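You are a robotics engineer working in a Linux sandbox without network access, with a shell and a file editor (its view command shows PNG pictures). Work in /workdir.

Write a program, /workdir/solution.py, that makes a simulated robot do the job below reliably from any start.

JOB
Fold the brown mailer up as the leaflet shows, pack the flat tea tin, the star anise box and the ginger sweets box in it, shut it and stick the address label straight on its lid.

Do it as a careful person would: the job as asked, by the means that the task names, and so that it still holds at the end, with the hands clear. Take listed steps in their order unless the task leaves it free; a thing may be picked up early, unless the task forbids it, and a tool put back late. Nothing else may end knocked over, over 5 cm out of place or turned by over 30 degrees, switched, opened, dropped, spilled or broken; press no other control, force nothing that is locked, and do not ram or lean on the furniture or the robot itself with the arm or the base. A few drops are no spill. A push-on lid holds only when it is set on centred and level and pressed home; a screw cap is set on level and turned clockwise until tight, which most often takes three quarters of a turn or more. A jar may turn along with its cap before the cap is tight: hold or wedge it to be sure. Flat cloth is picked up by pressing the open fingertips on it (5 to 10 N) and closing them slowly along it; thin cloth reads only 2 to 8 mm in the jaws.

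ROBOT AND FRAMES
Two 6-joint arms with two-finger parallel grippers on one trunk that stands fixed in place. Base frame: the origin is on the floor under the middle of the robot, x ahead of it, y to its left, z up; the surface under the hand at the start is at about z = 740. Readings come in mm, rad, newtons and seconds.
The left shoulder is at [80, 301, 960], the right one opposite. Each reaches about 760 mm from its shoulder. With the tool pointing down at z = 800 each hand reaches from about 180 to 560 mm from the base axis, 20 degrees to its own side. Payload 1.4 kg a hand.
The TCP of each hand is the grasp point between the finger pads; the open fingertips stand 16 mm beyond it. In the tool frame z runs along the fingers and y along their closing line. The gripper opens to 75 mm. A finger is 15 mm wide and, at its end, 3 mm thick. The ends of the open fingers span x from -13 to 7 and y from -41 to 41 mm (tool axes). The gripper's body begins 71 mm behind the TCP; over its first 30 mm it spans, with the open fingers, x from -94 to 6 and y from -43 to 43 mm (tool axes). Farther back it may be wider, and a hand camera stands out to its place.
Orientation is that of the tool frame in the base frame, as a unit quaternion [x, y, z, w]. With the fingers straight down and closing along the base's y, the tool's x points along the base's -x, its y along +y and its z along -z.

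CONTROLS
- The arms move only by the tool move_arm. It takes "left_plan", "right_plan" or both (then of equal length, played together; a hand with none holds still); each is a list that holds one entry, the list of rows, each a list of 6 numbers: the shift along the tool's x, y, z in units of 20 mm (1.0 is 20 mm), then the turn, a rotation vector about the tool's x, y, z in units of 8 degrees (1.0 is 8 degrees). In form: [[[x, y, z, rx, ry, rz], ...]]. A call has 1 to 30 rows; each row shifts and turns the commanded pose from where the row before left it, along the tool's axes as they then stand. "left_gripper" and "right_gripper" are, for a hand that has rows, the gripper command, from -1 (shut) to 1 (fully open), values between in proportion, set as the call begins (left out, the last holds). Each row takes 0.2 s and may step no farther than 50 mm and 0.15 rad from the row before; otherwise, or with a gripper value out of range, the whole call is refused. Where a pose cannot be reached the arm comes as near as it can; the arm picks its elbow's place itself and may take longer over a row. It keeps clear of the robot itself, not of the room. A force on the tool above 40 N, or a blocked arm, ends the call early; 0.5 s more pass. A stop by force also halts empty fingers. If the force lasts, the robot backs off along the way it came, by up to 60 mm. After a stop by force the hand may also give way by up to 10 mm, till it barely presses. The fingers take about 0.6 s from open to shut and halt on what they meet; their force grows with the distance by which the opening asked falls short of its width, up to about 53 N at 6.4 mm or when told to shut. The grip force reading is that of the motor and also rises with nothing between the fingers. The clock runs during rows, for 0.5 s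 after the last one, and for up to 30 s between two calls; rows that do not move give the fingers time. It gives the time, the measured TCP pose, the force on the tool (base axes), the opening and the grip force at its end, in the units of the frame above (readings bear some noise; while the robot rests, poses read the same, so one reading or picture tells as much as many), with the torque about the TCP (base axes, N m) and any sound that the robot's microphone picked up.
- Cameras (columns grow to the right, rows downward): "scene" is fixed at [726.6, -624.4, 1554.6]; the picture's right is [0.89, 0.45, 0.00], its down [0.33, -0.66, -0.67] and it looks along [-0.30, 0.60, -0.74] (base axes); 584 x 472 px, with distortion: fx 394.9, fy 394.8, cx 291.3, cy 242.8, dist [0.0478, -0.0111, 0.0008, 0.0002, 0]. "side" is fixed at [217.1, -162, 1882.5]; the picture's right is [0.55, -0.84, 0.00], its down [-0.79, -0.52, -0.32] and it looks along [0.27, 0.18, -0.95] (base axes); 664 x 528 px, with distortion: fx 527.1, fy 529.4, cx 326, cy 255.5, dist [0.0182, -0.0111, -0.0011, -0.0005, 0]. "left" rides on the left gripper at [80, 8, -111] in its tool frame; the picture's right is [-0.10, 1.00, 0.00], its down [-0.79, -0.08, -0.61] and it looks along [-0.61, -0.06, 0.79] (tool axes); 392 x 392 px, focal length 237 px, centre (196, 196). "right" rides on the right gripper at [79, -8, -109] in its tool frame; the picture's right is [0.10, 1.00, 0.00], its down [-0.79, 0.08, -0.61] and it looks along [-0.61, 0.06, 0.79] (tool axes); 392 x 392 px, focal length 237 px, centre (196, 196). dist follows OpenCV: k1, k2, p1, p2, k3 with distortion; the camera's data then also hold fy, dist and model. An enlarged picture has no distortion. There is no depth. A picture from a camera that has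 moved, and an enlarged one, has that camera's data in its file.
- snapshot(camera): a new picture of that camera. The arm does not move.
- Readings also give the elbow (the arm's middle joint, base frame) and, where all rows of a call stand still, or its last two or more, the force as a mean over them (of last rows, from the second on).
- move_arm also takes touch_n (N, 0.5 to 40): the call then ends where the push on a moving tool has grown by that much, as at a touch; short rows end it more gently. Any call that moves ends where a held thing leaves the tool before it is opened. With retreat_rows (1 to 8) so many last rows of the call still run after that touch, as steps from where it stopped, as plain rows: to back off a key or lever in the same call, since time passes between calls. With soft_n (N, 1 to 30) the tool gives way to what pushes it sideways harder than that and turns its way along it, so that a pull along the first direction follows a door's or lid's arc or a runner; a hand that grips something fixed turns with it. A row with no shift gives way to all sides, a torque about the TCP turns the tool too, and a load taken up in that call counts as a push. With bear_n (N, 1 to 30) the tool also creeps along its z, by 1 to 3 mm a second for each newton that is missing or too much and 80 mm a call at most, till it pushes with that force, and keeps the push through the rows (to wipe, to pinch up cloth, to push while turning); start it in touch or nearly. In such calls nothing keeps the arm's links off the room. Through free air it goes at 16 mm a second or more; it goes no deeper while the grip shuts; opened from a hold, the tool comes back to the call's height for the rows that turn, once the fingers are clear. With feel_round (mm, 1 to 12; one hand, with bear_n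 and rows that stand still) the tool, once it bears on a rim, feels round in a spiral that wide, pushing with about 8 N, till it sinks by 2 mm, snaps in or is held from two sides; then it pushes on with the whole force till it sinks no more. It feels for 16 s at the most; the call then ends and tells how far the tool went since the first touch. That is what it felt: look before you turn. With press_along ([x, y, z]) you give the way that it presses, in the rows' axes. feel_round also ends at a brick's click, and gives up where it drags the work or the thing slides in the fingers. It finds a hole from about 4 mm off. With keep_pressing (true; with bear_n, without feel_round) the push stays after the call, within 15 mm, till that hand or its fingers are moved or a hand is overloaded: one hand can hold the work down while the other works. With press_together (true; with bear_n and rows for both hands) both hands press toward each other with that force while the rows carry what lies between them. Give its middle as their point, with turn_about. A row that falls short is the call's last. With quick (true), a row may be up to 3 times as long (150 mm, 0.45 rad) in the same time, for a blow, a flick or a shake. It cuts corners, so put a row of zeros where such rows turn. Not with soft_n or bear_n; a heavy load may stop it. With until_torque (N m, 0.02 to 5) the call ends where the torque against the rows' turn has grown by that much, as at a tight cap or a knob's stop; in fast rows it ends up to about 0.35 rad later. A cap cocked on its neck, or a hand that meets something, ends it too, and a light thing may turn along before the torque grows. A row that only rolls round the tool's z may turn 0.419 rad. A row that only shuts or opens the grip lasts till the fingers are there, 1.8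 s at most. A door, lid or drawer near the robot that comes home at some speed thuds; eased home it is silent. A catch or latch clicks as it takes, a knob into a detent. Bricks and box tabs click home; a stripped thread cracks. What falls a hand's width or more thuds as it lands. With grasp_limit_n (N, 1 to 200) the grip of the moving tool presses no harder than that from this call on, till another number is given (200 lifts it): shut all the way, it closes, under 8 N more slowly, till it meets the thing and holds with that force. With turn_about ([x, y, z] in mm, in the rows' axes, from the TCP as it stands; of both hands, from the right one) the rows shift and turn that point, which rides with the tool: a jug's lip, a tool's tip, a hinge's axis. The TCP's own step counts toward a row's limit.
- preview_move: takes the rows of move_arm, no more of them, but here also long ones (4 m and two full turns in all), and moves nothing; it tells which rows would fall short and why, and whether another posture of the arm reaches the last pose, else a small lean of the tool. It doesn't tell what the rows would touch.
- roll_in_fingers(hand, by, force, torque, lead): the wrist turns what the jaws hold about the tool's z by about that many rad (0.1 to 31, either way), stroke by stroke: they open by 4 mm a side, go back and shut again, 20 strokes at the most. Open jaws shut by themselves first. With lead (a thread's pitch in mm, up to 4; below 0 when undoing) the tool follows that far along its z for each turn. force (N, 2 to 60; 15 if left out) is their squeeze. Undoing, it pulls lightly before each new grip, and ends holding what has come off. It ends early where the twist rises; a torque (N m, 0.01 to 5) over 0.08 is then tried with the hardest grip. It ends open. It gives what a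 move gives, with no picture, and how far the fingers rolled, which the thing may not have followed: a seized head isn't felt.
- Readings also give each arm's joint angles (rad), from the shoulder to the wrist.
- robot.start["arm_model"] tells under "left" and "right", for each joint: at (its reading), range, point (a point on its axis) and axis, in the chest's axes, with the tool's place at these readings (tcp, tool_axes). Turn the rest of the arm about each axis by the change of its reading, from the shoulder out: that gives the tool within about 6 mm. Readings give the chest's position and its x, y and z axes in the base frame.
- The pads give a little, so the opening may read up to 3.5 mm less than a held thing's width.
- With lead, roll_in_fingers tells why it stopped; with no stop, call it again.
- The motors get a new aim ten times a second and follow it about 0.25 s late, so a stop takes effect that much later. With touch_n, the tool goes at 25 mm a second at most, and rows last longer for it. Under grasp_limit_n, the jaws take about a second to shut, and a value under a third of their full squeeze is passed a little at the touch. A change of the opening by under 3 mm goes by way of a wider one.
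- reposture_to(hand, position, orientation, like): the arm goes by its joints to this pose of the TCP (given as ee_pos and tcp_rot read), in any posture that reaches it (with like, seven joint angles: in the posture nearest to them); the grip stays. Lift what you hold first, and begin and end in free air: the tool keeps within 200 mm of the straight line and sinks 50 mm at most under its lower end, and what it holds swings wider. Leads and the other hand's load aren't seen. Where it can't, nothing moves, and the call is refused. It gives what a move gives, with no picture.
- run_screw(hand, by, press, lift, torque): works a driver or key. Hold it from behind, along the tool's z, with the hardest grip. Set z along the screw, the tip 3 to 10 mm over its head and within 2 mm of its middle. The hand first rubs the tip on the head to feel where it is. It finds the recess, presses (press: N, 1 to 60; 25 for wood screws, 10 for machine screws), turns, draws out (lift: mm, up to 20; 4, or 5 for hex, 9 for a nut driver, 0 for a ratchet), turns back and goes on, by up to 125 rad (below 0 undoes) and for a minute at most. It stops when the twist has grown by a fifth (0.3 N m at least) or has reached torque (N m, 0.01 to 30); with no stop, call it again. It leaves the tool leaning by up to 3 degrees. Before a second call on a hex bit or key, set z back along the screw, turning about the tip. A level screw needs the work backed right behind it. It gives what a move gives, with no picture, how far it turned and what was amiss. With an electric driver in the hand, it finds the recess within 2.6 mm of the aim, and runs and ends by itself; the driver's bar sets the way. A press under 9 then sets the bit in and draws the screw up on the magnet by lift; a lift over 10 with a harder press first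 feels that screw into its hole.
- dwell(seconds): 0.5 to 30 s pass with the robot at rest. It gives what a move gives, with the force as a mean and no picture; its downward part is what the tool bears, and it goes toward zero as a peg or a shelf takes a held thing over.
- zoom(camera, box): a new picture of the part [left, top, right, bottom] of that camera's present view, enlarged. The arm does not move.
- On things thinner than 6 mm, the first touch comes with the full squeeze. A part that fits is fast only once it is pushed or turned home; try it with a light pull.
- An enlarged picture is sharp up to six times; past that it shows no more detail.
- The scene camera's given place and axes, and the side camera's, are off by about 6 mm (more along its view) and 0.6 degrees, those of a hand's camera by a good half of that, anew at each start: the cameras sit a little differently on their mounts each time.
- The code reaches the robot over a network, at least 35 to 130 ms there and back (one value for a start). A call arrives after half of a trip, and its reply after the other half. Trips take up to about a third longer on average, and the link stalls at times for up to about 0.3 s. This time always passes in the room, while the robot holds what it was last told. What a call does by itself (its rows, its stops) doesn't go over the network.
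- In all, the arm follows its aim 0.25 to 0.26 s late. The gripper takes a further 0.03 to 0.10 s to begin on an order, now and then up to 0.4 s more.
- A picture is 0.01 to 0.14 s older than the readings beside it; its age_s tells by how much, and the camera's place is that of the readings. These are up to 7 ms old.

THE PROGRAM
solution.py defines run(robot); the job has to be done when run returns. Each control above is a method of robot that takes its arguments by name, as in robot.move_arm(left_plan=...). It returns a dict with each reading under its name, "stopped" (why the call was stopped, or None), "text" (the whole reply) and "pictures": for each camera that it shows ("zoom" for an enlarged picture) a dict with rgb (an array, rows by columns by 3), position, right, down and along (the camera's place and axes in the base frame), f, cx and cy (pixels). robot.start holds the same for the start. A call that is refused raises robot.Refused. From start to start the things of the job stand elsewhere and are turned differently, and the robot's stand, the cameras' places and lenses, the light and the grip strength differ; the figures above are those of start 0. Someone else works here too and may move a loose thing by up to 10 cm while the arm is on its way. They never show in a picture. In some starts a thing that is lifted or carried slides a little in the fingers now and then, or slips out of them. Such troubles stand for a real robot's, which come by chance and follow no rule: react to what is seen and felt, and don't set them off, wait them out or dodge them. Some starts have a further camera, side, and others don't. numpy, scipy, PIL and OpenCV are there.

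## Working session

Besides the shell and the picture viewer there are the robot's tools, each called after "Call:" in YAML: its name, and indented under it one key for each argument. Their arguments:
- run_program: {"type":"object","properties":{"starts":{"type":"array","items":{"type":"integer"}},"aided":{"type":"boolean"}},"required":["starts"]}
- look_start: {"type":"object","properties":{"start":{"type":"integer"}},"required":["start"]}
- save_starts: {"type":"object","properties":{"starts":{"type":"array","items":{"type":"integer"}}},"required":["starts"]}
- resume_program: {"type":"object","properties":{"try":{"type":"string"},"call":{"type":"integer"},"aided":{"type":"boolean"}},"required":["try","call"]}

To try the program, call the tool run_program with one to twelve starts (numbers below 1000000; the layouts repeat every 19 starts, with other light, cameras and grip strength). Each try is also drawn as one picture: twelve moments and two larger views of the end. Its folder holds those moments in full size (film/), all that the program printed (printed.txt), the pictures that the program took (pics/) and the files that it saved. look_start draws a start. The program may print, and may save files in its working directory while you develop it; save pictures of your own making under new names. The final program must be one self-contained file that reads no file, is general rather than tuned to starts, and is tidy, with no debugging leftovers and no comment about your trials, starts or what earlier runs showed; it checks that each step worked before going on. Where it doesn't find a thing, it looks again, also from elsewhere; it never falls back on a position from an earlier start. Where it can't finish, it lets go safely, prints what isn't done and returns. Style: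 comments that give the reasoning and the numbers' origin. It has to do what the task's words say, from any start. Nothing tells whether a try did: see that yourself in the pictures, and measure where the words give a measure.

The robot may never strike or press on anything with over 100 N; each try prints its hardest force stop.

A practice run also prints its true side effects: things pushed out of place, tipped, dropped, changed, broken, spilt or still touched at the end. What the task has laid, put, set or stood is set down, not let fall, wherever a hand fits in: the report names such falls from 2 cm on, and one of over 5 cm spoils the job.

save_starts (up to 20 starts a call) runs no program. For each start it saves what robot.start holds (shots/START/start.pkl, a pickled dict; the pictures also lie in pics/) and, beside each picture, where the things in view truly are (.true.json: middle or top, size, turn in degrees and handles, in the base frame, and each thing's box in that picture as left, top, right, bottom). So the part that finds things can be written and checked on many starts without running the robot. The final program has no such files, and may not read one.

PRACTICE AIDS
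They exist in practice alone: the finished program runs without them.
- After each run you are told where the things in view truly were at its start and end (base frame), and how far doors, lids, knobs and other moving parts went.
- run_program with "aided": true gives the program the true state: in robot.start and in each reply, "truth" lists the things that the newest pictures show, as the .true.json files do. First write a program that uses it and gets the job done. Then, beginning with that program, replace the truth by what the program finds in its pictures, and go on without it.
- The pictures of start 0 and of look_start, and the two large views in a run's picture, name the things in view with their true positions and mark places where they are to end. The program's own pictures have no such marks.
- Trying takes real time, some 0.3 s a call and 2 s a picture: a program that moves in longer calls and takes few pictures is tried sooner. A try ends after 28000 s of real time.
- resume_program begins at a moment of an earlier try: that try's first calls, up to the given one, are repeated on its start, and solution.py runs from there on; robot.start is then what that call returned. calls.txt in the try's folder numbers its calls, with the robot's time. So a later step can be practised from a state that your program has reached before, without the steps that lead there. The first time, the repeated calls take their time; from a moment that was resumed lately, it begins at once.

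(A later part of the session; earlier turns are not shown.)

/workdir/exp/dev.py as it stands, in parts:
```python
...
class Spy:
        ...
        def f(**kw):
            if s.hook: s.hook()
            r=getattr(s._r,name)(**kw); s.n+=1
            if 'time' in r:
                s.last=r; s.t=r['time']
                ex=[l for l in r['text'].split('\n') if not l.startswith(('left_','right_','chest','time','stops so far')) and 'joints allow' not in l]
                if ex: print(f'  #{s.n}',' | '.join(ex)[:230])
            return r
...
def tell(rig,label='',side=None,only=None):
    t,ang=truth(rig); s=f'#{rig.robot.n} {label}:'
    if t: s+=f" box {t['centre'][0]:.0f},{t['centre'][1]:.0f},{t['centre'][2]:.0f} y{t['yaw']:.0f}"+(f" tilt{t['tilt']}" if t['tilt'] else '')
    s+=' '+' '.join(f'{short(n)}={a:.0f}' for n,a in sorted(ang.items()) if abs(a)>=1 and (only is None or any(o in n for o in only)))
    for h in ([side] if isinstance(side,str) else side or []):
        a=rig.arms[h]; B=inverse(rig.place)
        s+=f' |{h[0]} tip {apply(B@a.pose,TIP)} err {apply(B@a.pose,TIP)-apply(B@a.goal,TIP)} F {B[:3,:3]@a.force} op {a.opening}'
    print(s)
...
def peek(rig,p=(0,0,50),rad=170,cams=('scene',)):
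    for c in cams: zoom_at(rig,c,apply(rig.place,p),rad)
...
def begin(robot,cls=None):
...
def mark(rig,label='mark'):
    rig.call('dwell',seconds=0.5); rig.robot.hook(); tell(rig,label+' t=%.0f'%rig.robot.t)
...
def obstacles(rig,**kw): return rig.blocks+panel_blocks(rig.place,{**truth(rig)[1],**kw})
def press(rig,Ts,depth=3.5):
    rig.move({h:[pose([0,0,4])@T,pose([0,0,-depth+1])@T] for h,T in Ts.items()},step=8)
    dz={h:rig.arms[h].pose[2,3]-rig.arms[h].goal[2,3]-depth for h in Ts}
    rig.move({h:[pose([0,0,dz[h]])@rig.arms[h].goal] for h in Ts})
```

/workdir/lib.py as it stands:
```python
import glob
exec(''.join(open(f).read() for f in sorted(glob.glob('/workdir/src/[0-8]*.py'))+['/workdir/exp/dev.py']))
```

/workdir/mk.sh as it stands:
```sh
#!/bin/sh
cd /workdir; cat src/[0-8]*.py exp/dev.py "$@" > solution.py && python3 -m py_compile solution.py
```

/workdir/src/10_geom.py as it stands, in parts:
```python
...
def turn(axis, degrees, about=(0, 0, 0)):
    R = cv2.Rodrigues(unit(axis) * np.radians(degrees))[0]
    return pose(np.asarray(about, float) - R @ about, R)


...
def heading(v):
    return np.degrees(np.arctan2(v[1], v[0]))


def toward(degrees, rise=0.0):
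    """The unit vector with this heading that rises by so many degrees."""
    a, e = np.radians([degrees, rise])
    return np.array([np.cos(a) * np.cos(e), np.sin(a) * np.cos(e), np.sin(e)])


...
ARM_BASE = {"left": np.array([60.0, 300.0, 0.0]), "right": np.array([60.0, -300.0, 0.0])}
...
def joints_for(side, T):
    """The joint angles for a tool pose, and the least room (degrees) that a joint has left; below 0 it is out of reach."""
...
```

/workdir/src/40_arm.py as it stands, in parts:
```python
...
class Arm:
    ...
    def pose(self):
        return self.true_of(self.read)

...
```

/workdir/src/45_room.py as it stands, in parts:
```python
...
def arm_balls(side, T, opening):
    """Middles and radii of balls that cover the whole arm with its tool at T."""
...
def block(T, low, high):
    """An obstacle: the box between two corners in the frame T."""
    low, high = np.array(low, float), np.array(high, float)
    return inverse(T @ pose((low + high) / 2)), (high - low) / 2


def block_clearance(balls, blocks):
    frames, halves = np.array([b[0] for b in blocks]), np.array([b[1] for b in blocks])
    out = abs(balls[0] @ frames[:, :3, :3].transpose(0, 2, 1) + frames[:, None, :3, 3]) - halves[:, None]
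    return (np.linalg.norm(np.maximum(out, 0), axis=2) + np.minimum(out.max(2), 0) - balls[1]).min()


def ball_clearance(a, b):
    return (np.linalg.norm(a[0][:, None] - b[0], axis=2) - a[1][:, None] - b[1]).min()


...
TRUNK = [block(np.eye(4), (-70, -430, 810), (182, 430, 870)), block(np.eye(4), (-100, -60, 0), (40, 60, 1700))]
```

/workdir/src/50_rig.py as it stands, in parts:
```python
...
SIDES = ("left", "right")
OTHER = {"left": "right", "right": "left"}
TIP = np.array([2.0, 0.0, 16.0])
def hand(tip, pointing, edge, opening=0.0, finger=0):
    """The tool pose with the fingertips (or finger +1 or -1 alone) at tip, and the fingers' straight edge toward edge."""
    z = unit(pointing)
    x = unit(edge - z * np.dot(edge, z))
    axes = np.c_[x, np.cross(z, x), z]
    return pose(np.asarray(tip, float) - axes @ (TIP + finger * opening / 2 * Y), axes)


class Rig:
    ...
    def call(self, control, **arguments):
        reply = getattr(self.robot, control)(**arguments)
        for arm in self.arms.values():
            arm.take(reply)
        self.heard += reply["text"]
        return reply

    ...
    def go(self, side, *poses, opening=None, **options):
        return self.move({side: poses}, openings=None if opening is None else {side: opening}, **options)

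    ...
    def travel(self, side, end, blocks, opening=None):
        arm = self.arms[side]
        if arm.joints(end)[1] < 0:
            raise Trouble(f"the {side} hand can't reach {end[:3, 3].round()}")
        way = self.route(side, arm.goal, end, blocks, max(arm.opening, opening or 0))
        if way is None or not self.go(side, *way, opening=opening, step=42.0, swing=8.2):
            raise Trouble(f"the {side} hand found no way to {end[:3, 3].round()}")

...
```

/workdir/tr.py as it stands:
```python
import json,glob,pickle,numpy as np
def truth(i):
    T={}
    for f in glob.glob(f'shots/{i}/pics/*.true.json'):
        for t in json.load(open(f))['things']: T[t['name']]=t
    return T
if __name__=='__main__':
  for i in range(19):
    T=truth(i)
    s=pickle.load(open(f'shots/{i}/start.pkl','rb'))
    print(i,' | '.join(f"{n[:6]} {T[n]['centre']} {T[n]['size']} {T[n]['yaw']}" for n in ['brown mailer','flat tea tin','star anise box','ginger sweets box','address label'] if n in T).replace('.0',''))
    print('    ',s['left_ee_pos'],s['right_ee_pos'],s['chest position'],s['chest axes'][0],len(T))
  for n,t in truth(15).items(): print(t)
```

View /workdir/v/blank.png

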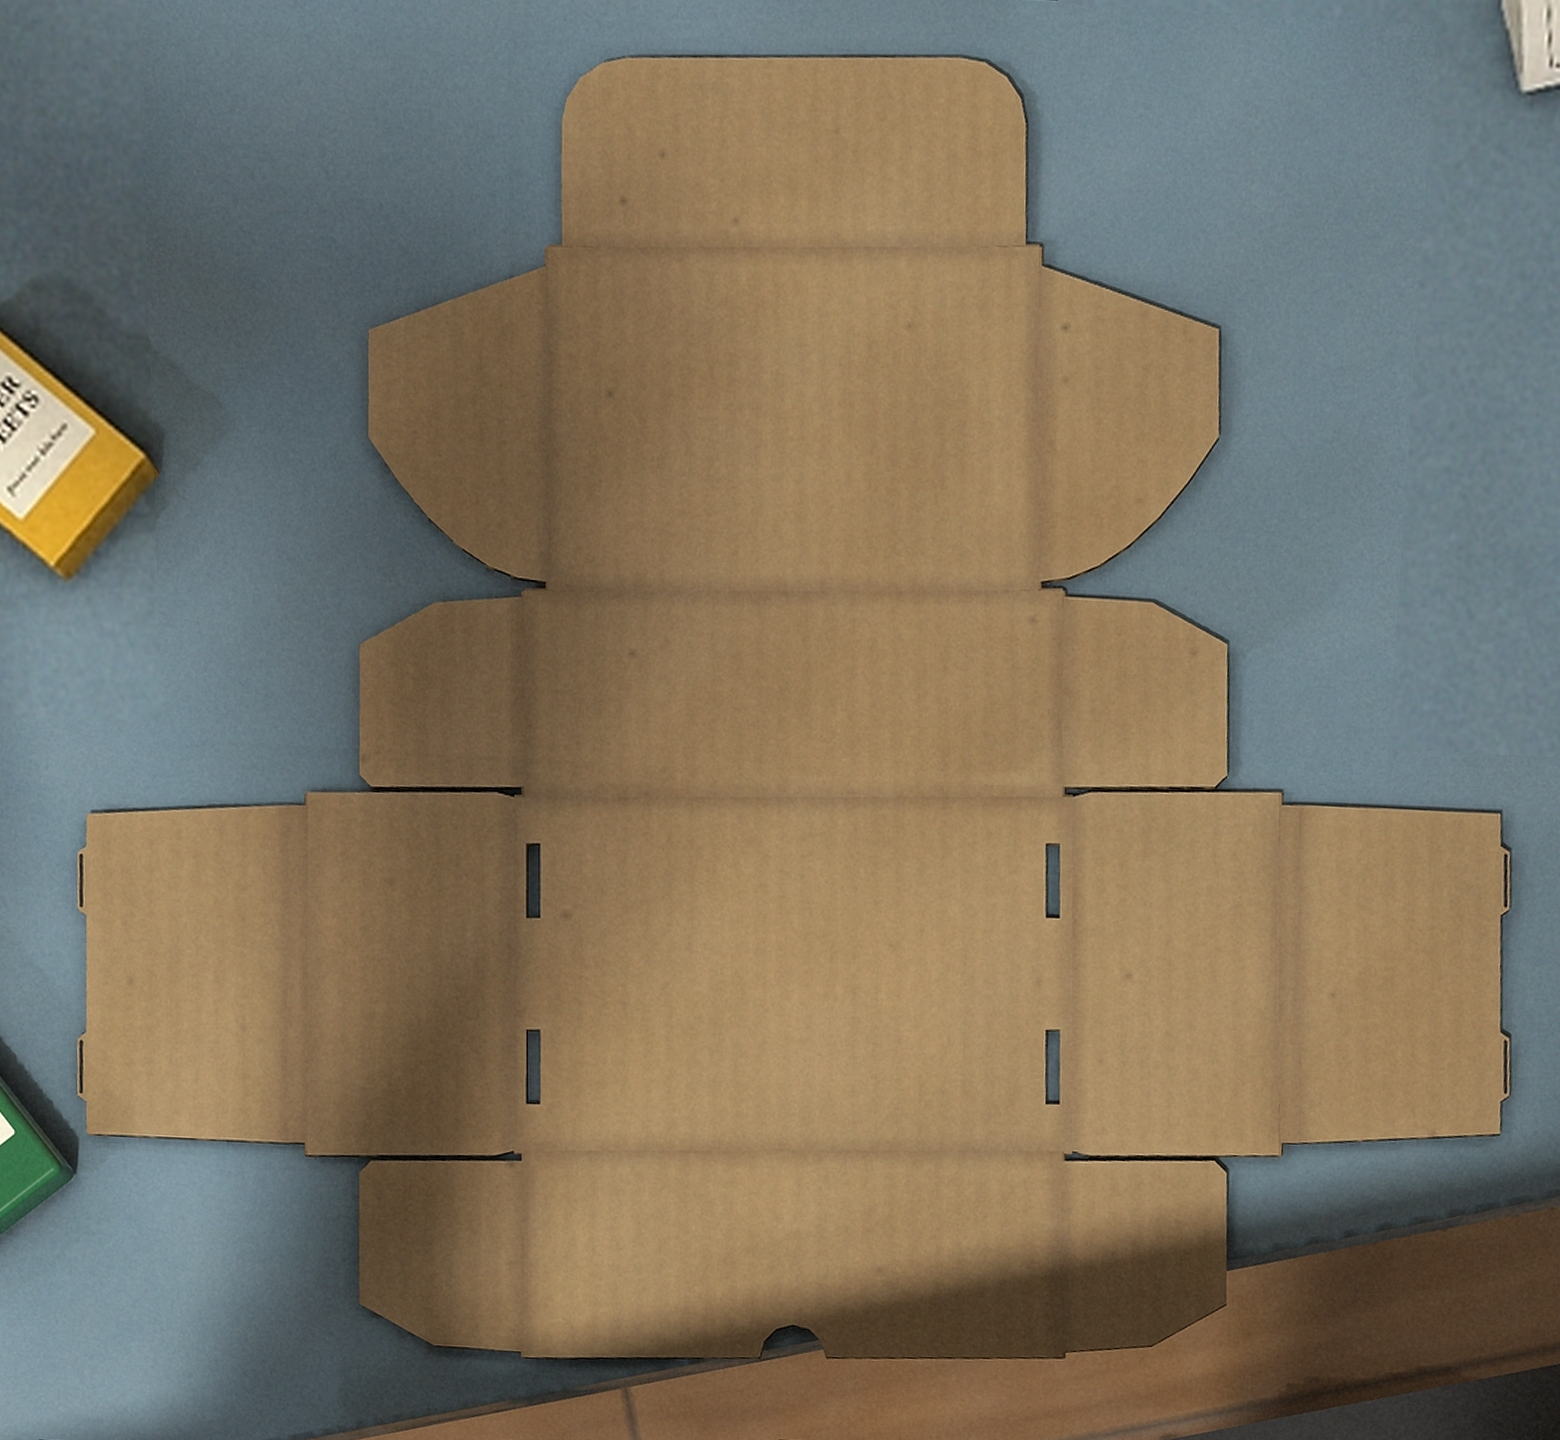

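View /workdir/shots/5/pics/000_scene.png

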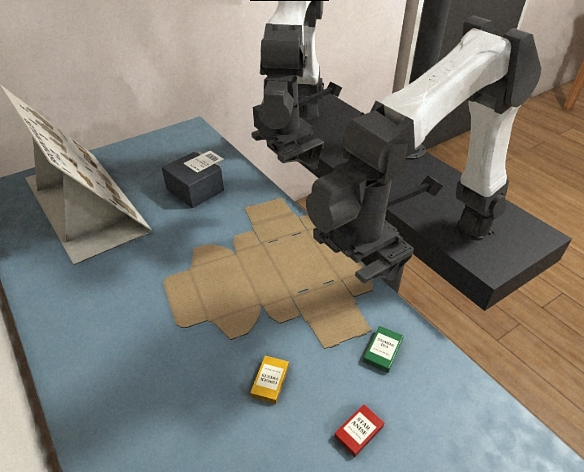

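```bash
cd /workdir && python3 - <<'E'
from tr import *
for n,t in truth(5).items(): print(t)
for i in range(19):
    T=truth(i); print(i,' | '.join(f"{T[n]['centre'][:2]} {T[n]['yaw']}" for n in ['brown mailer','flat tea tin','star anise box','ginger sweets box','address label'] if n in T).replace('.0',''))
E
```

```text
{'name': 'brown mailer', 'centre': [351.0, 77.0, 741.0], 'size': [186.0, 118.0, 3.0], 'yaw': -101.0, 'tilt': 0, 'foot_top_z': [740.0, 743.0], 'box': [0, 50, 92, 148]}
{'name': 'flat tea tin', 'centre': [357.0, 367.0, 748.0], 'size': [52.0, 85.0, 17.0], 'yaw': 117.0, 'tilt': 0, 'foot_top_z': [740.0, 757.0], 'box': [198, 41, 265, 126]}
{'name': 'brown mailer inside', 'top': [355.0, 76.0, 743.0], 'size': [142.0, 91.0], 'yaw': -101.0}
{'name': 'star anise box', 'centre': [500.0, 462.0, 748.0], 'size': [46.0, 75.0, 16.0], 'yaw': 99.0, 'tilt': 0, 'foot_top_z': [740.0, 756.0], 'box': [273, 151, 307, 197]}
{'name': 'ginger sweets box', 'centre': [573.0, 297.0, 748.0], 'size': [48.0, 80.0, 16.0], 'yaw': -51.0, 'tilt': 0, 'foot_top_z': [740.0, 756.0], 'box': [168, 193, 217, 234]}
{'name': 'address label', 'centre': [387.0, -320.0, 815.0], 'size': [60.0, 90.0, 0.0], 'yaw': -79.0, 'tilt': 0, 'foot_top_z': [814.0, 816.0]}
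{'name': 'brown mailer right front ear', 'centre': [238.0, -20.0, 741.0], 'handles': [[238.0, -41.0, 741.0]], 'moves': 'turns', 'axis': [-0.98, 0.19, 0.0], 'pivot': [241.0, 6.0, 741.0], 'now': -0.0, 'shut_open': [90.0, 0.0]}
{'name': 'brown mailer left inner wall', 'centre': [390.0, 276.0, 741.0], 'handles': [[395.0, 302.0, 741.0]], 'moves': 'turns', 'axis': [0.98, -0.19, 0.0], 'pivot': [383.0, 243.0, 741.0], 'now': 0.0, 'shut_open': [90.0, 0.0], 'box': [140, 69, 195, 154]}
{'name': 'brown mailer right outer wall', 'centre': [327.0, -49.0, 741.0], 'moves': 'turns', 'axis': [-0.98, 0.19, 0.0], 'pivot': [333.0, -15.0, 741.0], 'now': -0.0, 'shut_open': [90.0, 0.0]}
{'name': 'brown mailer right wall top', 'centre': [319.0, -86.0, 741.0], 'moves': 'turns', 'axis': [-0.98, 0.19, 0.0], 'pivot': [320.0, -83.0, 741.0], 'now': 0.0, 'shut_open': [90.0, 0.0]}
{'name': 'brown mailer left wall top', 'centre': [383.0, 239.0, 741.0], 'moves': 'turns', 'axis': [0.98, -0.19, 0.0], 'pivot': [382.0, 236.0, 741.0], 'now': 0.0, 'shut_open': [90.0, 0.0], 'box': [134, 69, 142, 151]}
{'name': 'brown mailer front wall', 'centre': [259.0, 94.0, 741.0], 'moves': 'turns', 'axis': [0.19, 0.98, 0.0], 'pivot': [293.0, 88.0, 741.0], 'now': 0.0, 'shut_open': [90.0, 0.0], 'box': [0, 0, 74, 59]}
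{'name': 'brown mailer right inner wall', 'centre': [312.0, -123.0, 741.0], 'handles': [[307.0, -149.0, 741.0]], 'moves': 'turns', 'axis': [-0.98, 0.19, 0.0], 'pivot': [319.0, -89.0, 741.0], 'now': 0.0, 'shut_open': [90.0, 0.0]}
{'name': 'brown mailer left outer wall', 'centre': [375.0, 202.0, 741.0], 'moves': 'turns', 'axis': [0.98, -0.19, 0.0], 'pivot': [369.0, 168.0, 741.0], 'now': -0.0, 'shut_open': [90.0, 0.0], 'box': [76, 58, 139, 153]}
{'name': 'brown mailer left front ear', 'centre': [283.0, 208.0, 741.0], 'handles': [[290.0, 228.0, 741.0]], 'moves': 'turns', 'axis': [0.98, -0.19, 0.0], 'pivot': [276.0, 183.0, 741.0], 'now': -0.0, 'shut_open': [90.0, 0.0], 'box': [62, 0, 119, 61]}
{'name': 'brown mailer right back ear', 'centre': [419.0, -55.0, 741.0], 'handles': [[411.0, -75.0, 741.0]], 'moves': 'turns', 'axis': [-0.98, 0.19, 0.0], 'pivot': [426.0, -30.0, 741.0], 'now': 0.0, 'shut_open': [90.0, 0.0]}
0 [465, 142] 118 | [429, 566] 43 | [354, 437] 95 | [568, 418] -177 | [527, -213] -126
1 [340, 54] -105 | [249, 297] 73 | [394, 399] 59 | [534, 285] 117 | [298, -366] -94
2 [387, 133] -91 | [520, 370] -29 | [628, 419] 61 | [554, 556] 32 | [559, -215] -67
3 [358, -37] -121 | [668, 366] -148 | [334, 222] -156 | [485, 286] -82 | [328, -390] -99
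4 [428, 95] -82 | [436, 382] 7 | [437, 534] -7 | [537, 342] -10 | [394, -282] -84
5 [351, 77] -101 | [357, 367] 117 | [500, 462] 99 | [573, 297] -51 | [387, -320] -79
6 [403, -96] -89 | [365, 266] -105 | [488, 184] -97 | [514, 320] -96 | [457, -408] -60
7 [458, 29] -120 | [430, 321] -175 | [531, 455] 111 | [657, 446] -27 | [506, -357] -69
8 [456, -78] -116 | [448, 245] -2 | [548, 341] 79 | [558, 229] 142 | [445, -363] -108
9 [420, -100] -52 | [385, 172] -117 | [449, 340] 46 | [513, 213] 125 | [355, -408] -52
10 [408, 74] -109 | [385, 384] -34 | [574, 407] 133 | [701, 406] -62 | [501, -246] -93
11 [459, 90] -118 | [569, 395] 111 | [414, 466] 112 | [760, 323] -29 | [452, -264] -110
12 [344, 92] -97 | [301, 560] -135 | [436, 432] 154 | [563, 283] 60 | [409, -266] -65
13 [415, 121] -56 | [324, 440] 125 | [439, 518] 131 | [440, 415] 176 | [313, -247] -99
14 [430, -9] -54 | [415, 314] 75 | [641, 397] 110 | [612, 283] -71 | [379, -316] -55
15 [434, 121] -132 | [455, 430] 75 | [658, 333] 83 | [711, 170] -53 | [513, -286] -93
16 [362, -35] -116 | [620, 282] 18 | [306, 282] 158 | [665, 58] -6 | [294, -424] -66
17 [348, 15] -107 | [253, 345] 9 | [552, 203] 147 | [369, 388] 150 | [456, -252] -115
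18 [496, 230] 164 | [309, 488] -35 | [415, 584] 31 | [548, 422] -14 | [504, -234] -108
```

```bash
cd /workdir && cat exp/e2.py exp/e3.py exp/e1.py; tail -30 runs/013_start5/printed.txt
```

```text
CAM={'left':pose([80,8,-111],np.array([[-.1,.995,0],[-.79,-.08,-.61],[-.605,-.06,.794]]).T),'right':pose([79,-8,-109],np.array([[.1,.995,0],[-.79,.08,-.61],[-.605,.06,.794]]).T)}
def plan(B,h,T0,n=22):
    rng=np.random.default_rng(1); out=[]
    P=apply(B,BLANK_EDGE[0])
    while len(out)<n:
        p=np.r_[B[:2,3]+rng.uniform(-170,170,2),rng.uniform(790,920)]
        T=pose(p)@turn(toward(rng.uniform(0,360)),rng.uniform(0,60))@turn(Z,rng.uniform(-150,150))@pose(axes=STRAIGHT_DOWN)
        if joints_for(h,T)[1]<5: continue
        c=apply(inverse(T@CAM[h]),P); u=c[:,:2]/c[:,2:]*237
        vis=(c[:,2]>0)&(abs(u[:,0])<190)&(u[:,1]>-190)&(u[:,1]<0)
        if vis.sum()<130 or np.linalg.svd(u[vis]-u[vis].mean(0))[1][1]/np.sqrt(vis.sum())<45: continue
        path=[blend(T0,T,t) for t in np.linspace(0.1,1,10)]
        if min(joints_for(h,A)[1] for A in path)<2 or min(apply(A,[[80,0,-110],[-94,40,-70],[-94,-40,-70],[0,40,16],[0,-40,16]])[:,2].min() for A in path)<775: continue
        out.append(T);T0=T
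    return out
def run(robot):
    b=Rb(robot); D=pose(axes=STRAIGHT_DOWN)
    home={'right':level_pose(230,-400,950,0)@D,'left':level_pose(230,450,950,0)@D}
    for h in home: b.go(h,home[h])
    t=robot.start['truth'][0]; B=level_pose(*t['centre'][:2],740,t['yaw'])
    data=[]
    for h in home:
        Ts=plan(B,h,home[h])
        for T in Ts:
            r=b.go(h,T,step=45,deg=8.4); r=b.go(h,T); s=robot.snapshot(camera=h); data.append((h,r,s))
        b.go(h,pose([0,0,50])@Ts[-1]);b.go(h,home[h])
    print([k for k in s])
    pickle.dump((robot.start,data),open('cal.pkl','wb'))
def run(robot):
    rig=begin(robot); aided_start(rig); mark(rig)
def run(robot):
    b=Rb(robot); c=robot.start['pictures']['side']
    D=pose(axes=STRAIGHT_DOWN)
    b.go('right',level_pose(230,-400,950,0)@D); b.go('left',level_pose(230,450,950,0)@D)
    B=level_pose(351,77,743,-101)
    zoomat(robot,c,'side',apply(B,[0,90,0]),270)
    for p in ([-130,-40,0],[130,-40,0],[-60,200,0],[60,200,0]): zoomat(robot,c,'side',apply(B,p),120)
    # gripper profile: tool horizontal under the overhead camera
    for grip,roll in ((75,0),(0,0),(0,90),(75,90),(75,-90)):
        T=pose([300,-50,1150],np.c_[-Z,toward(30),toward(-60)])@turn(Z,roll)
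        r=b.go('left',T,grip=grip); print(reading(r,'left').round(3).tolist(),r['left_opening'])
        zoomat(robot,c,'side',apply(T,[-20,0,-50]),90)
    zoomat(robot,c,'side',apply(T,[-20,0,-100]),200)
resumed at call 66 time 174.7 mismatch 0.6
#68 hold: box 330,44,741 y-97  |l tip [-47.9  19.3   3. ] err [ 2.1 -0.6  6.1] F [-3.6 -2.1  9.9] op 0.0
[2, 4, 3, 3, 5, 7, 9, 12, 14, 16]
[-16, -13, -7, -2, -2, 0, 3, 5, 8, 6]
Traceback (most recent call last):
  File "solution.py", line 739, in run
    rig.travel('right',P(15,75),obstacles(rig)); rig.go('right',P(-7,70),P(-12,46),step=10); tell(rig,'under','right'); peek(rig,rad=200)
    ~~~~~~~~~~^^^^^^^^^^^^^^^^^^^^^^^^^^^^^^^^^
  File "solution.py", line 574, in travel
    raise Trouble(f"the {side} hand can't reach {end[:3, 3].round()}")
<run_path>.Trouble: the right hand can't reach [ 205. -117.  768.]
```

```bash
cd /workdir && cat >> exp/dev.py <<'E'
def choose(rig,h,f,grid,blocks=None,opening=0):
    import itertools
    o=rig.arms[OTHER[h]]; ob=arm_balls(o.side,o.goal,o.opening); out=[]
    for p in itertools.product(*grid):
        s=99
        for T in f(*p):
            s=min(s,2*joints_for(h,T)[1])
            if s<0: break
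            b=arm_balls(h,T,opening); s=min(s,block_clearance(b,blocks or rig.blocks[1:]),ball_clearance(b,ob))
        out.append((s,p))
    s,p=max(out,key=lambda x:x[0]); print('  chose',h,p,round(s)); return p
E
cat > exp/e4.py <<'E'
def run(robot):
    rig=begin(robot); B=rig.place
    T=B@hand((-50,20,3),toward(0,-60),-Y); press(rig,{'left':T},6); tell(rig,'hold','left')
    def Q(hd,dip,e,an,r=42): return B@hand((90+r*np.cos(np.radians(an)),-106,r*np.sin(np.radians(an))),toward(hd,-dip),Z)@turn(Z,e,TIP)
    p=choose(rig,'right',lambda *p:[Q(*p,a) for a in(-10,90,150)],[(150,165,180,195,210),(35,45),range(-180,180,30)])
    P=lambda *a:Q(*p,*a)
    rig.travel('right',P(15,75),obstacles(rig)); rig.go('right',P(-10,72),P(-20,50),step=10); tell(rig,'under','right'); peek(rig,rad=200)
    last=-10
    for an in (10,30,60,90,120,150):
        rig.go('right',*[P(x) for x in range(last,an+1,10)],step=10);tell(rig,an,'right')
        if an in(150,): peek(rig)
        last=max(-20,an-110)
        rig.go('right',*[P(x) for x in range(an,last,-20)],P(last),step=20);tell(rig,'rel')
    rig.call('dwell',seconds=10);tell(rig,'wait',SIDES)
    mark(rig)
E
./mk.sh exp/e4.py && python3 dry.py 12 66 | grep -v '^  #'
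```

```text
resumed at call 66 time 174.7 mismatch 0.5
  chose right (210, 35, -150) 60
dry ok: 20 calls, 45 s
```

Call:
resume_program:
  try: "runs/012_start5"
  call: 66
  aided: true

```text
start 5: the program ran to its end; ended at 220 s after 20 calls; force stops 7, the hardest at 46 N; side effects: none; picture: runs/014_start5/film.png
truly, at the start (base frame, mm): brown mailer middle [351.0, 77.0, 741.0], turned -101.0 degrees; flat tea tin middle [357.0, 367.0, 748.0], turned 117.0 degrees; brown mailer inside top [355.0, 76.0, 743.0], turned -101.0 degrees; star anise box middle [500.0, 462.0, 748.0], turned 99.0 degrees; ginger sweets box middle [573.0, 297.0, 748.0], turned -51.0 degrees; address label middle [387.0, -320.0, 815.0], turned -79.0 degrees; brown mailer right front ear middle [238.0, -20.0, 741.0], turned to -0.0 degrees (shut 90.0, open 0.0); brown mailer left inner wall middle [390.0, 276.0, 741.0], turned to 0.0 degrees (shut 90.0, open 0.0); brown mailer right outer wall middle [327.0, -49.0, 741.0], turned to -0.0 degrees (shut 90.0, open 0.0); brown mailer right wall top middle [319.0, -86.0, 741.0], turned to 0.0 degrees (shut 90.0, open 0.0); brown mailer left wall top middle [383.0, 239.0, 741.0], turned to 0.0 degrees (shut 90.0, open 0.0); brown mailer front wall middle [259.0, 94.0, 741.0], turned to 0.0 degrees (shut 90.0, open 0.0); brown mailer right inner wall middle [312.0, -123.0, 741.0], turned to 0.0 degrees (shut 90.0, open 0.0); brown mailer left outer wall middle [375.0, 202.0, 741.0], turned to -0.0 degrees (shut 90.0, open 0.0); brown mailer left front ear middle [283.0, 208.0, 741.0], turned to -0.0 degrees (shut 90.0, open 0.0); brown mailer right back ear middle [419.0, -55.0, 741.0], turned to 0.0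 degrees (shut 90.0, open 0.0)
truly, at the end (base frame, mm): brown mailer middle [339.0, 64.0, 742.0], turned -103.0 degrees; flat tea tin middle [357.0, 367.0, 748.0], turned 117.0 degrees; brown mailer inside top [343.0, 63.0, 743.0], turned -103.0 degrees; star anise box middle [500.0, 462.0, 748.0], turned 99.0 degrees; ginger sweets box middle [573.0, 297.0, 748.0], turned -51.0 degrees; address label middle [387.0, -320.0, 815.0], turned -79.0 degrees; brown mailer right front ear middle [223.0, -29.0, 744.0], turned to 5.3 degrees (shut 90.0, open 0.0); brown mailer back wall middle [431.0, 43.0, 742.0], turned to 0.2 degrees (shut 90.0, open 0.0); brown mailer left outer wall middle [368.0, 189.0, 742.0], turned to 0.0 degrees (shut 90.0, open 0.0); brown mailer right wall top middle [302.0, -98.0, 742.0], turned to -0.0 degrees (shut 90.0, open 0.0); brown mailer right outer wall middle [311.0, -61.0, 742.0], turned to -0.0 degrees (shut 90.0, open 0.0); brown mailer right inner wall middle [294.0, -134.0, 742.0], turned to 0.0 degrees (shut 90.0, open 0.0); brown mailer left back ear middle [455.0, 156.0, 742.0], turned to 0.0 degrees (shut 90.0, open 0.0); brown mailer front wall middle [249.0, 85.0, 742.0], turned to -0.6 degrees (shut 90.0, open 0.0); brown mailer left wall top middle [377.0, 225.0, 742.0], turned to 0.0 degrees (shut 90.0, open 0.0); brown mailer left front ear middle [276.0, 198.0, 742.0], turned to 0.0 degrees (shut 90.0, open 0.0)
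truly, parts that move: brown mailer right front ear turns from 90 (shut) to 0 (open) degrees: -0 at the start, -0.7 to 17.8 on the way, 5.3 at the end; brown mailer left inner wall turns from 90 (shut) to 0 (open) degrees: 0 at the start, 0 to 0 on the way, 0 at the end; brown mailer right outer wall turns from 90 (shut) to 0 (open) degrees: -0 at the start, -0 to 0.2 on the way, -0 at the end; brown mailer right wall top turns from 90 (shut) to 0 (open) degrees: 0 at the start, -0.1 to 0 on the way, -0 at the end; brown mailer left wall top turns from 90 (shut) to 0 (open) degrees: 0 at the start, 0 to 0 on the way, 0 at the end; brown mailer front wall turns from 90 (shut) to 0 (open) degrees: 0 at the start, -1.4 to 0.7 on the way, -0.6 at the end; brown mailer right inner wall turns from 90 (shut) to 0 (open) degrees: 0 at the start, 0 to 0 on the way, 0 at the end; brown mailer left outer wall turns from 90 (shut) to 0 (open) degrees: -0 at the start, -0 to -0 on the way, 0 at the end
   19.4   3. ] err [ 2.1 -0.5  6. ] F [-2.7 -2.7 10.8] op 0.0
  chose right (210, 35, -150) 60
  #70 stopped in row 7 (right hand): the force on the tool passed its limit at 40 N (the readings are from after the stop); the commanded pose is now the measured one
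#70 under: box 330,44,741 y-97  |r tip [ 161.9 -106.9  -16.7] err [0. 0. 0.] F [0.5 0.8 2.7] op 0.0
#72 10: box 332,49,742 y-99 RFear=18 |r tip [ 138.5 -109.1    1.8] err [ 7.1 -3.1 -5.5] F [ 1.2 -1.9 -6. ] op 0.0
  #73 stopped in row 3 (right hand): the force on the tool passed its limit at 45 N (the readings are from after the stop); the commanded pose is now the measured one
#73 rel: box 338,53,741 y-99 RFear=2
#74 30: box 338,56,741 y-101 RFear=4 |r tip [ 125.5 -103.4   20.4] err [-0.9  2.6 -0.6] F [ 0.5 -0.3 -1.6] op 0.0
  #75 stopped in row 4 (right hand): the force on the tool passed its limit at 45 N (the readings are from after the stop); the commanded pose is now the measured one
#75 rel: box 338,57,742 y-101 front=-1
  #76 stopped in row 3 (right hand): the force on the tool passed its limit at 46 N (the readings are from after the stop); the commanded pose is now the measured one
#76 60: box 338,57,742 y-101 front=-1 |r tip [ 126.3 -106.5    1.8] err [0. 0. 0.] F [ 0.3 -0.3  4.5] op 0.0
  #77 stopped in row 6 (right hand): the force on the tool passed its limit at 44 N (the readings are from after the stop); the commanded pose is now the measured one
#77 rel: box 339,57,742 y-101 RFear=3
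  #78 stopped in row 3 (right hand): the force on the tool passed its limit at 41 N (the readings are from after the stop); the commanded pose is now the measured one
#78 90: box 339,57,742 y-101 RFear=3 |r tip [ 130.  -100.3   -9.3] err [0. 0. 0.] F [-2.9  4.1 11.6] op 0.0
  #79 stopped in row 10 (right hand): the force on the tool passed its limit at 43 N (the readings are from after the stop); the commanded pose is now the measured one
#79 rel: box 339,64,742 y-103 RFear=5
#80 120: box 339,64,742 y-103 RFear=5 |r tip [  71.8 -109.6   37.3] err [ 2.8 -3.6  0.9] F [ 1.8 -1.7  2.3] op 0.0
#81 rel: box 339,64,742 y-103 RFear=5
#82 150: box 339,64,742 y-103 RFear=5 |r tip [  55.5 -109.6   22.1] err [ 1.9 -3.6  1.1] F [ 1.7 -0.7  2.9] op 0.0
#84 rel: box 339,64,742 y-103 RFear=5
#85 wait: box 339,64,742 y-103 RFear=5 |l tip [-46.8  21.6   5.8] err [3.3 1.7 8.8] F [-0.4 -0.7  0.1] op 0.0 |r tip [ 122.2 -108.3   27. ] err [ 0.  -2.3  0. ] F [ 0.2 -0.9  0.9] op 0.0
#86 mark t=220: box 339,64,742 y-103 RFear=5
```

```bash
cd /workdir && cat > exp/e4.py <<'E'
def run(robot):
    rig=begin(robot); B=rig.place
    T=B@hand((-50,20,3),toward(0,-60),-Y); press(rig,{'left':T},6); tell(rig,'hold','left')
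    def Q(hd,dip,e,an,r=40): return B@hand((90+r*np.cos(np.radians(an)),-110,r*np.sin(np.radians(an))),toward(hd,-dip),Z)@turn(Z,e,TIP)
    tb=[block(np.eye(4),(226,-2000,0),(2000,2000,740))]+rig.blocks[1:]
    p=choose(rig,'right',lambda *p:[Q(*p,a) for a in(-20,90,150)]+[Q(*p,-10,72)],[(140,150,160,170,180,190),(25,35,45),range(-180,180,15)],tb)
    P=lambda *a:Q(*p,*a)
    rig.travel('right',P(15,75),obstacles(rig)); rig.go('right',P(-10,72),P(-20,44),step=10); tell(rig,'under','right'); peek(rig,rad=200)
    last=-20
    for an in (10,30,60,90,120,150):
        rig.go('right',*[P(x) for x in range(last,an+1,10)],step=10);tell(rig,an,'right')
        if an in(150,): peek(rig)
        last=max(-20,an-80)
        rig.go('right',*[P(x) for x in range(an,last,-20)],P(last),step=20);tell(rig,'rel')
    rig.call('dwell',seconds=10);tell(rig,'wait',SIDES)
    mark(rig)
E
./mk.sh exp/e4.py && python3 dry.py 12 66 | grep -v '^  #'
```

```text
resumed at call 66 time 174.7 mismatch 0.5
  chose right (190, 45, -165) 11
  !! #69 {'right trunk': -28.0}
  !! #70 {'right trunk': -28.0}
  !! #72 {'right trunk': -23.8}
  !! #73 {'right trunk': -23.7}
  !! #74 {'right trunk': -23.8}
  !! #75 {'right trunk': -23.7}
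  !! #76 {'right trunk': -23.8}
  !! #77 {'right trunk': -23.8}
  !! #78 {'right trunk': -23.8}
  !! #79 {'right trunk': -23.7}
  !! #80 {'right trunk': -23.7}
  !! #81 {'right trunk': -22.6}
  !! #82 {'right trunk': -22.6}
  !! #84 {'right trunk': -20.4}
dry ok: 20 calls, 43 s
```

```bash
cd /workdir && cat > exp/e4.py <<'E'
def run(robot):
    rig=begin(robot); B=rig.place; rig.blocks[1:3]=TRUNK
    T=B@hand((-10,190,3),toward(150,-60),Z); rig.travel('right',pose((0,0,20))@T,obstacles(rig)); press(rig,{'right':T},9); tell(rig,'hold','right')
    def P(an,r,dz=0,dip=40,op=24): 
        return B@hand((-81.4-r*np.cos(np.radians(an)),197,1.0+dz+r*np.sin(np.radians(an))),toward(0,-dip),Y,op,-1)
    print(P(0,60)[:3,1])
    rig.travel('left',P(10,75),obstacles(rig),opening=24); rig.go('left',P(0,70,-1.5),step=6); tell(rig,'down','left')
    rig.go('left',P(0,53,-1),step=4); tell(rig,'push','left')
    for an in (10,20,30,40):
        rig.go('left',P(an-5,54),P(an,55),step=4); tell(rig,an,'left')
    peek(rig,(-90,190,20),120)
    rig.go('left',P(40,72),step=6); tell(rig,'rel'); rig.call('dwell',seconds=5);tell(rig,'wait')
    rig.go('left',P(40,82),P(2,80,op=0),opening=0); rig.go('left',P(2,50,op=0),step=6); tell(rig,'under','left')
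    last=10
    for an in (60,90,120,150):
        rig.go('left',*[P(x,46,op=0) for x in range(last,an+1,10)],step=10);tell(rig,an,'left')
        if an in(150,): peek(rig,(-90,190,20),120)
        last=max(10,an-80)
        rig.go('left',*[P(x,46,op=0) for x in range(an,last-1,-10)],step=20);tell(rig,'rel')
    rig.call('dwell',seconds=20);tell(rig,'wait',SIDES)
    mark(rig)
E
./mk.sh exp/e4.py && python3 dry.py 6 58 | grep -v '^  #'
```

```text
resumed at call 58 time 152.8 mismatch 0.5Traceback (most recent call last):
  File "/workdir/dry.py", line 38, in <module>
    m=Mock(); run(m); print('dry ok: %d calls, %.0f s'%(m.n-n,m.t-t))
              ~~~^^^
  File "<string>", line 745, in run
  File "<string>", line 574, in travel
Trouble: the right hand can't reach [533.  43. 776.]
```

```bash
cd /workdir && cat >> exp/dev.py <<'E'
def aimed(tip,hd,dip,roll=0): return hand(tip,toward(hd,-dip),toward(hd,90-dip))@turn(Z,roll,TIP)
def hold(rig,h,p,depth=6,hds=range(0,360,20),dips=(65,)):
    f=lambda *q:[rig.place@aimed(p,*q)]
    T=f(*choose(rig,h,f,[hds,dips,range(-180,180,30)]))[0]
    rig.travel(h,pose((0,0,20))@T,obstacles(rig),opening=0); press(rig,{h:T},depth); tell(rig,'hold',h)
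E
sed -i "s/^    T=B@hand((-10,190,3).*/    hold(rig,'right',(-10,190,3),9,range(120,200,20))/" exp/e4.py; ./mk.sh exp/e4.py && python3 dry.py 6 58 | grep -v '^  #'
```

```text
resumed at call 58 time 152.8 mismatch 0.5
  chose right (160, 65, 120) 72
[-0.1 -0.6  0.8]Traceback (most recent call last):
  File "/workdir/dry.py", line 38, in <module>
    m=Mock(); run(m); print('dry ok: %d calls, %.0f s'%(m.n-n,m.t-t))
              ~~~^^^
  File "<string>", line 754, in run
  File "<string>", line 574, in travel
Trouble: the left hand can't reach [573. 196. 774.]
```

```bash
cd /workdir && python3 - <<'E'
s=open('exp/e4.py').read()
s=s.replace("toward(0,-dip),Y,op,-1)","toward(0,-dip),-Y,op,1)")
open('exp/e4.py','w').write(s)
E
./mk.sh exp/e4.py && python3 dry.py 6 58 | grep -v '^  #'
```

```text
resumed at call 58 time 152.8 mismatch 0.5
  chose right (160, 65, 120) 72
[ 0.1  0.6 -0.8]Traceback (most recent call last):
  File "/workdir/dry.py", line 38, in <module>
    m=Mock(); run(m); print('dry ok: %d calls, %.0f s'%(m.n-n,m.t-t))
              ~~~^^^
  File "<string>", line 754, in run
  File "<string>", line 574, in travel
Trouble: the left hand can't reach [577. 196. 774.]
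```

```bash
cd /workdir && python3 - <<'E'
from lib import *
for p in [(573,196,745),(400,200,745),(400,0,745),(300,0,745)]:
  print(p, 'radial',round(heading(np.array(p)-ARM_BASE['left'])))
  for dip in (20,40,60):
    print(dip,' '.join('%4d:%3d/%3d/%3d'%(hd,*[max(-9,joints_for('left',aimed(p,hd,dip,r))[1]) for r in (-90,0,90)]) for hd in range(-160,41,20)))
E
```

```text
(573, 196, 745) radial -11
20 -160: -9/ -9/ -9 -140: -9/ -9/ -9 -120: -9/ -9/ -9 -100: -9/ -9/ -9  -80: -9/ 18/  6  -60: -6/ -9/ 27  -40: 14/ -9/ 32  -20: 10/ -9/ 15    0: 17/ -9/  9   20: 36/ -9/ 12   40: 25/ -9/ -9
40 -160: -9/ -9/ -9 -140: -9/ -9/ -9 -120: -9/ -9/ -9 -100: -9/ -9/ -9  -80: -9/ 23/ 12  -60: -9/ -7/ 44  -40:  5/ -9/ 56  -20: 24/ -9/ 39    0: 42/ -9/ 22   20: 54/ -9/  2   40: 42/ -2/ -9
60 -160: -9/ -9/ -9 -140: -9/ -9/ -9 -120: -9/ -9/ -9 -100: -9/ -9/ -9  -80: -9/ 19/  0  -60: -9/ -4/ 41  -40:  2/ -9/ 61  -20: 24/ -9/ 42    0: 45/ -9/ 21   20: 59/ -9/ -1   40: 38/  0/ -9
(400, 200, 745) radial -16
20 -160: -9/ -9/ -9 -140: -9/ -9/ -9 -120: -4/ -9/ -9 -100: -9/ 16/ 11  -80: -9/ 18/ 18  -60: -9/ -9/ 23  -40: -9/ -9/ -2  -20: -9/ -9/ -9    0: -9/ -9/ -9   20: 23/ -9/ -9   40: 18/ 18/ -9
40 -160: -9/ -9/ -9 -140:  2/ -9/ -9 -120: -9/ 14/ 10 -100: -9/ 41/ 37  -80: -9/ 31/ 38  -60: -9/ -1/ 42  -40:  9/ -9/ 26  -20: 14/ -9/ 16    0: 22/ -9/ 12   20: 36/ -9/ -7   40: 38/ 19/ -9
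60 -160:  7/  8/ 10 -140: -8/ 20/ 19 -120: -9/ 35/ 32 -100: -9/ 44/ 47  -80: -9/ 22/ 58  -60: -9/ -2/ 50  -40:  8/ -9/ 39  -20: 28/ -9/ 30    0: 35/ -9/ 17   20: 46/ -9/ -8   40: 59/ 13/ -9
(400, 0, 745) radial -41
20 -160: -9/ -9/ -9 -140: -9/ -9/ -9 -120: -9/ 15/  0 -100: -9/  7/ 19  -80:  4/ -9/ 32  -60: -5/ -9/  9  -40: -3/ -9/ -4  -20: 12/ -9/ -3    0: 30/ -9/  0   20: 18/ 15/ -9   40: -9/  4/ -9
40 -160: -9/ -9/ -9 -140: -9/ -9/ -9 -120: -9/ 37/ 29 -100: -9/ 12/ 39  -80: -7/ -9/ 48  -60: 15/ -9/ 46  -40: 34/ -9/ 32  -20: 48/ -9/ 12    0: 46/ -9/ -9   20: 39/ 17/ -9   40: 22/ 31/ -9
60 -160: -9/ -9/ -9 -140: -9/ 19/  5 -120: -9/ 34/ 34 -100: -9/ 10/ 55  -80: -9/ -9/ 65  -60: 13/ -9/ 53  -40: 35/ -9/ 32  -20: 56/ -9/ 10    0: 64/ -9/ -9   20: 52/ 13/ -9   40: 31/ 37/ -9
(300, 0, 745) radial -51
20 -160: -9/ -9/ -9 -140: -7/  1/ -6 -120: -9/ 19/ 18 -100: -9/ -6/ 22  -80: -9/ -9/ 10  -60: -9/ -9/ -9  -40: -9/ -9/ -9  -20: 15/ -9/ -9    0: 20/  0/ -9   20: 19/ 20/ -9   40: -9/ -3/ -4
40 -160: -9/  0/ -6 -140: -9/ 29/ 25 -120: -9/ 35/ 38 -100: -9/  3/ 41  -80:  3/ -9/ 36  -60: 19/ -9/ 25  -40: 26/ -9/ 19  -20: 38/ -9/  0    0: 40/  7/ -9   20: 38/ 38/ -9   40: 21/ 25/ -9
60 -160: -9/ 25/ 22 -140: -9/ 43/ 38 -120: -9/ 26/ 56 -100: -9/  1/ 61  -80:  2/ -9/ 49  -60: 25/ -9/ 39  -40: 40/ -9/ 22  -20: 50/ -9/ -1    0: 60/  5/ -9   20: 54/ 29/ -9   40: 36/ 41/ -9
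```

```bash
cd /workdir && cat > exp/e4.py <<'E'
def run(robot):
    rig=begin(robot); B=rig.place; rig.blocks[1:3]=TRUNK
    hold(rig,'left',(10,190,3),9,range(0,90,20)); h='right'
    def P(an,r,dz=0,dip=40,op=24): 
        return B@hand((81.4+r*np.cos(np.radians(an)),197,1.0+dz+r*np.sin(np.radians(an))),toward(180,-dip),-Y,op,-1)
    print(P(0,60)[:3,1])
    rig.travel(h,P(10,75),obstacles(rig),opening=24); rig.go(h,P(0,70,-1.5),step=6); tell(rig,'down',h)
    rig.go(h,P(0,53,-1),step=4); tell(rig,'push',h)
    for an in (10,20,30,40):
        rig.go(h,P(an-5,54),P(an,55),step=4); tell(rig,an,h)
    peek(rig,(90,190,20),120)
    rig.go(h,P(40,72),step=6); tell(rig,'rel'); rig.call('dwell',seconds=5);tell(rig,'wait')
    rig.go(h,P(40,82),P(2,80,op=0),opening=0); rig.go(h,P(2,50,op=0),step=6); tell(rig,'under',h)
    last=10
    for an in (60,90,120,150):
        rig.go(h,*[P(x,46,op=0) for x in range(last,an+1,10)],step=10);tell(rig,an,h)
        if an in(150,): peek(rig,(90,190,20),120)
        last=max(10,an-80)
        rig.go(h,*[P(x,46,op=0) for x in range(an,last-1,-10)],step=20);tell(rig,'rel')
    rig.call('dwell',seconds=20);tell(rig,'wait',SIDES)
    mark(rig)
E
./mk.sh exp/e4.py && python3 dry.py 6 58 | grep -v '^  #'
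```

```text
resumed at call 58 time 152.8 mismatch 0.5
  chose left (60, 65, -120) 80
[0.1 0.6 0.8]
  !! #78 {'hands': 9.1}
  !! #79 {'hands': 9.1}
  !! #80 {'hands': 7.3}
  !! #82 {'hands': 7.3}
dry ok: 26 calls, 71 s
```

Call:
resume_program:
  try: "runs/006_start5"
  call: 58
  aided: true

```text
start 5: the program ran to its end; ended at 225 s after 26 calls; force stops 0; side effects: parcel lid is still touched; picture: runs/015_start5/film.png
truly, at the start (base frame, mm): brown mailer middle [351.0, 77.0, 741.0], turned -101.0 degrees; flat tea tin middle [357.0, 367.0, 748.0], turned 117.0 degrees; brown mailer inside top [355.0, 76.0, 743.0], turned -101.0 degrees; star anise box middle [500.0, 462.0, 748.0], turned 99.0 degrees; ginger sweets box middle [573.0, 297.0, 748.0], turned -51.0 degrees; address label middle [387.0, -320.0, 815.0], turned -79.0 degrees; brown mailer right front ear middle [238.0, -20.0, 741.0], turned to -0.0 degrees (shut 90.0, open 0.0); brown mailer left inner wall middle [390.0, 276.0, 741.0], turned to 0.0 degrees (shut 90.0, open 0.0); brown mailer right outer wall middle [327.0, -49.0, 741.0], turned to -0.0 degrees (shut 90.0, open 0.0); brown mailer right wall top middle [319.0, -86.0, 741.0], turned to 0.0 degrees (shut 90.0, open 0.0); brown mailer left wall top middle [383.0, 239.0, 741.0], turned to 0.0 degrees (shut 90.0, open 0.0); brown mailer front wall middle [259.0, 94.0, 741.0], turned to 0.0 degrees (shut 90.0, open 0.0); brown mailer right inner wall middle [312.0, -123.0, 741.0], turned to 0.0 degrees (shut 90.0, open 0.0); brown mailer left outer wall middle [375.0, 202.0, 741.0], turned to -0.0 degrees (shut 90.0, open 0.0); brown mailer left front ear middle [283.0, 208.0, 741.0], turned to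 -0.0 degrees (shut 90.0, open 0.0); brown mailer right back ear middle [419.0, -55.0, 741.0], turned to 0.0 degrees (shut 90.0, open 0.0)
truly, at the end (base frame, mm): brown mailer middle [357.0, 80.0, 742.0], turned -101.0 degrees; flat tea tin middle [357.0, 367.0, 748.0], turned 117.0 degrees; brown mailer inside top [361.0, 79.0, 743.0], turned -101.0 degrees; star anise box middle [500.0, 462.0, 748.0], turned 99.0 degrees; ginger sweets box middle [573.0, 297.0, 748.0], turned -51.0 degrees; address label middle [387.0, -320.0, 815.0], turned -79.0 degrees; brown mailer lid middle [539.0, 44.0, 741.0], turned to 0.0 degrees (shut 90.0, open 0.0); brown mailer right lid wing middle [519.0, -62.0, 742.0], turned to 0.1 degrees (shut 90.0, open 0.0); brown mailer tuck flap middle [626.0, 27.0, 741.0], turned to 0.1 degrees (shut 90.0, open 0.0); brown mailer back wall middle [449.0, 62.0, 741.0], turned to -0.0 degrees (shut 90.0, open 0.0); brown mailer right back ear middle [426.0, -52.0, 742.0], turned to 0.0 degrees (shut 90.0, open 0.0); brown mailer left lid wing middle [560.0, 150.0, 742.0], turned to 0.1 degrees (shut 90.0, open 0.0); brown mailer left back ear middle [470.0, 176.0, 742.0], turned to 0.0 degrees (shut 90.0, open 0.0); brown mailer right outer wall middle [333.0, -46.0, 742.0], turned to 0.0 degrees (shut 90.0, open 0.0); brown mailer right wall top middle [326.0, -83.0, 742.0], turned to -0.0 degrees (shut 90.0, open 0.0); brown mailer right inner wall middle [318.0, -120.0, 742.0], turned to -0.0 degrees (shut 90.0, open 0.0)
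truly, parts that move: brown mailer right front ear turns from 90 (shut) to 0 (open) degrees: -0 at the start, -0 to -0 on the way, -0 at the end; brown mailer left inner wall turns from 90 (shut) to 0 (open) degrees: 0 at the start, 0 to 0 on the way, 0 at the end; brown mailer right outer wall turns from 90 (shut) to 0 (open) degrees: -0 at the start, -0 to -0 on the way, 0 at the end; brown mailer right wall top turns from 90 (shut) to 0 (open) degrees: 0 at the start, 0 to 0 on the way, -0 at the end; brown mailer left wall top turns from 90 (shut) to 0 (open) degrees: 0 at the start, 0 to 0 on the way, 0 at the end; brown mailer front wall turns from 90 (shut) to 0 (open) degrees: 0 at the start, 0 to 0 on the way, 0 at the end; brown mailer right inner wall turns from 90 (shut) to 0 (open) degrees: 0 at the start, 0 to 0 on the way, -0 at the end; brown mailer left outer wall turns from 90 (shut) to 0 (open) degrees: -0 at the start, -0 to -0 on the way, -0 at the end
resumed at call 58 time 152.8 mismatch 0.5
  chose left (60, 65, -120) 80
#61 hold: box 353,76,742 y-101  |l tip [  9.9 193.    2.4] err [-0.1  3.2  8.6] F [ 0.2 -2.2 12. ] op 0.0
[0.1 0.6 0.8]
#63 down: box 354,76,742 y-101  |r tip [144.4 196.8  10.9] err [ 0.8 -0.1  2.3] F [ 2.7 -4.2  4.4] op 23.9
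#64 push: box 354,76,742 y-101  |r tip [129.9 198.2  11.2] err [3.2 1.3 2. ] F [ 6.3 -2.   3.7] op 23.9
#65 10: box 354,76,742 y-101 Rwing=3 |r tip [130.3 198.9  15.6] err [ 2.4  2.  -4.1] F [ 0.9  4.7 -2.7] op 24.1
#66 20: box 354,76,742 y-101 Rwing=10 |r tip [128.8 198.8  23.5] err [ 3.5  1.9 -5.5] F [ 3.4  0.  -2. ] op 24.2
#67 30: box 354,76,742 y-101  |r tip [123.1 198.1  35.1] err [ 1.7  1.1 -2.6] F [-1.2  2.  -2.1] op 23.9
#68 40: box 354,76,742 y-101  |r tip [117.1 196.7  43.1] err [ 1.3 -0.3 -2.5] F [-0.2  1.1 -2.4] op 23.9
#70 rel: box 354,76,742 y-101 
#71 wait: box 354,76,742 y-101 
#73 under: box 356,78,741 y-101  |r tip [134.5 198.7   4.1] err [3.2 1.8 1.3] F [3.2 7.2 1.2] op 0.0
#74 60: box 357,80,742 y-101  |r tip [105.5 196.9  40. ] err [ 1.1 -0.1 -0.8] F [-1.6  5.1 -0.9] op 0.0
#75 rel: box 357,80,742 y-101 
#76 90: box 357,80,742 y-101  |r tip [ 80.9 197.7  47.9] err [-0.5  0.7  0.9] F [ 2.3 -8.3  3.6] op 0.0
#77 rel: box 357,80,742 y-101 
#78 120: box 357,80,742 y-101  |r tip [ 59.3 197.9  42. ] err [0.9 0.9 1.1] F [ 0.2 -0.3  2. ] op 0.0
#79 rel: box 357,80,742 y-101 
#80 150: box 357,80,742 y-101  |r tip [ 42.2 196.7  25.9] err [ 0.6 -0.3  1.9] F [ 1.8 -1.8  1.1] op 0.0
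#82 rel: box 357,80,742 y-101 
#83 wait: box 357,80,742 y-101  |l tip [  7.9 196.    2.8] err [-2.   6.1  9. ] F [-0.5 -4.1 10.1] op 0.0 |r tip [ 96.5 197.3  44.8] err [-0.6  0.3  0.6] F [-0.4 -1.2  0.3] op 0.0
#84 mark t=225: box 357,80,742 y-101
```

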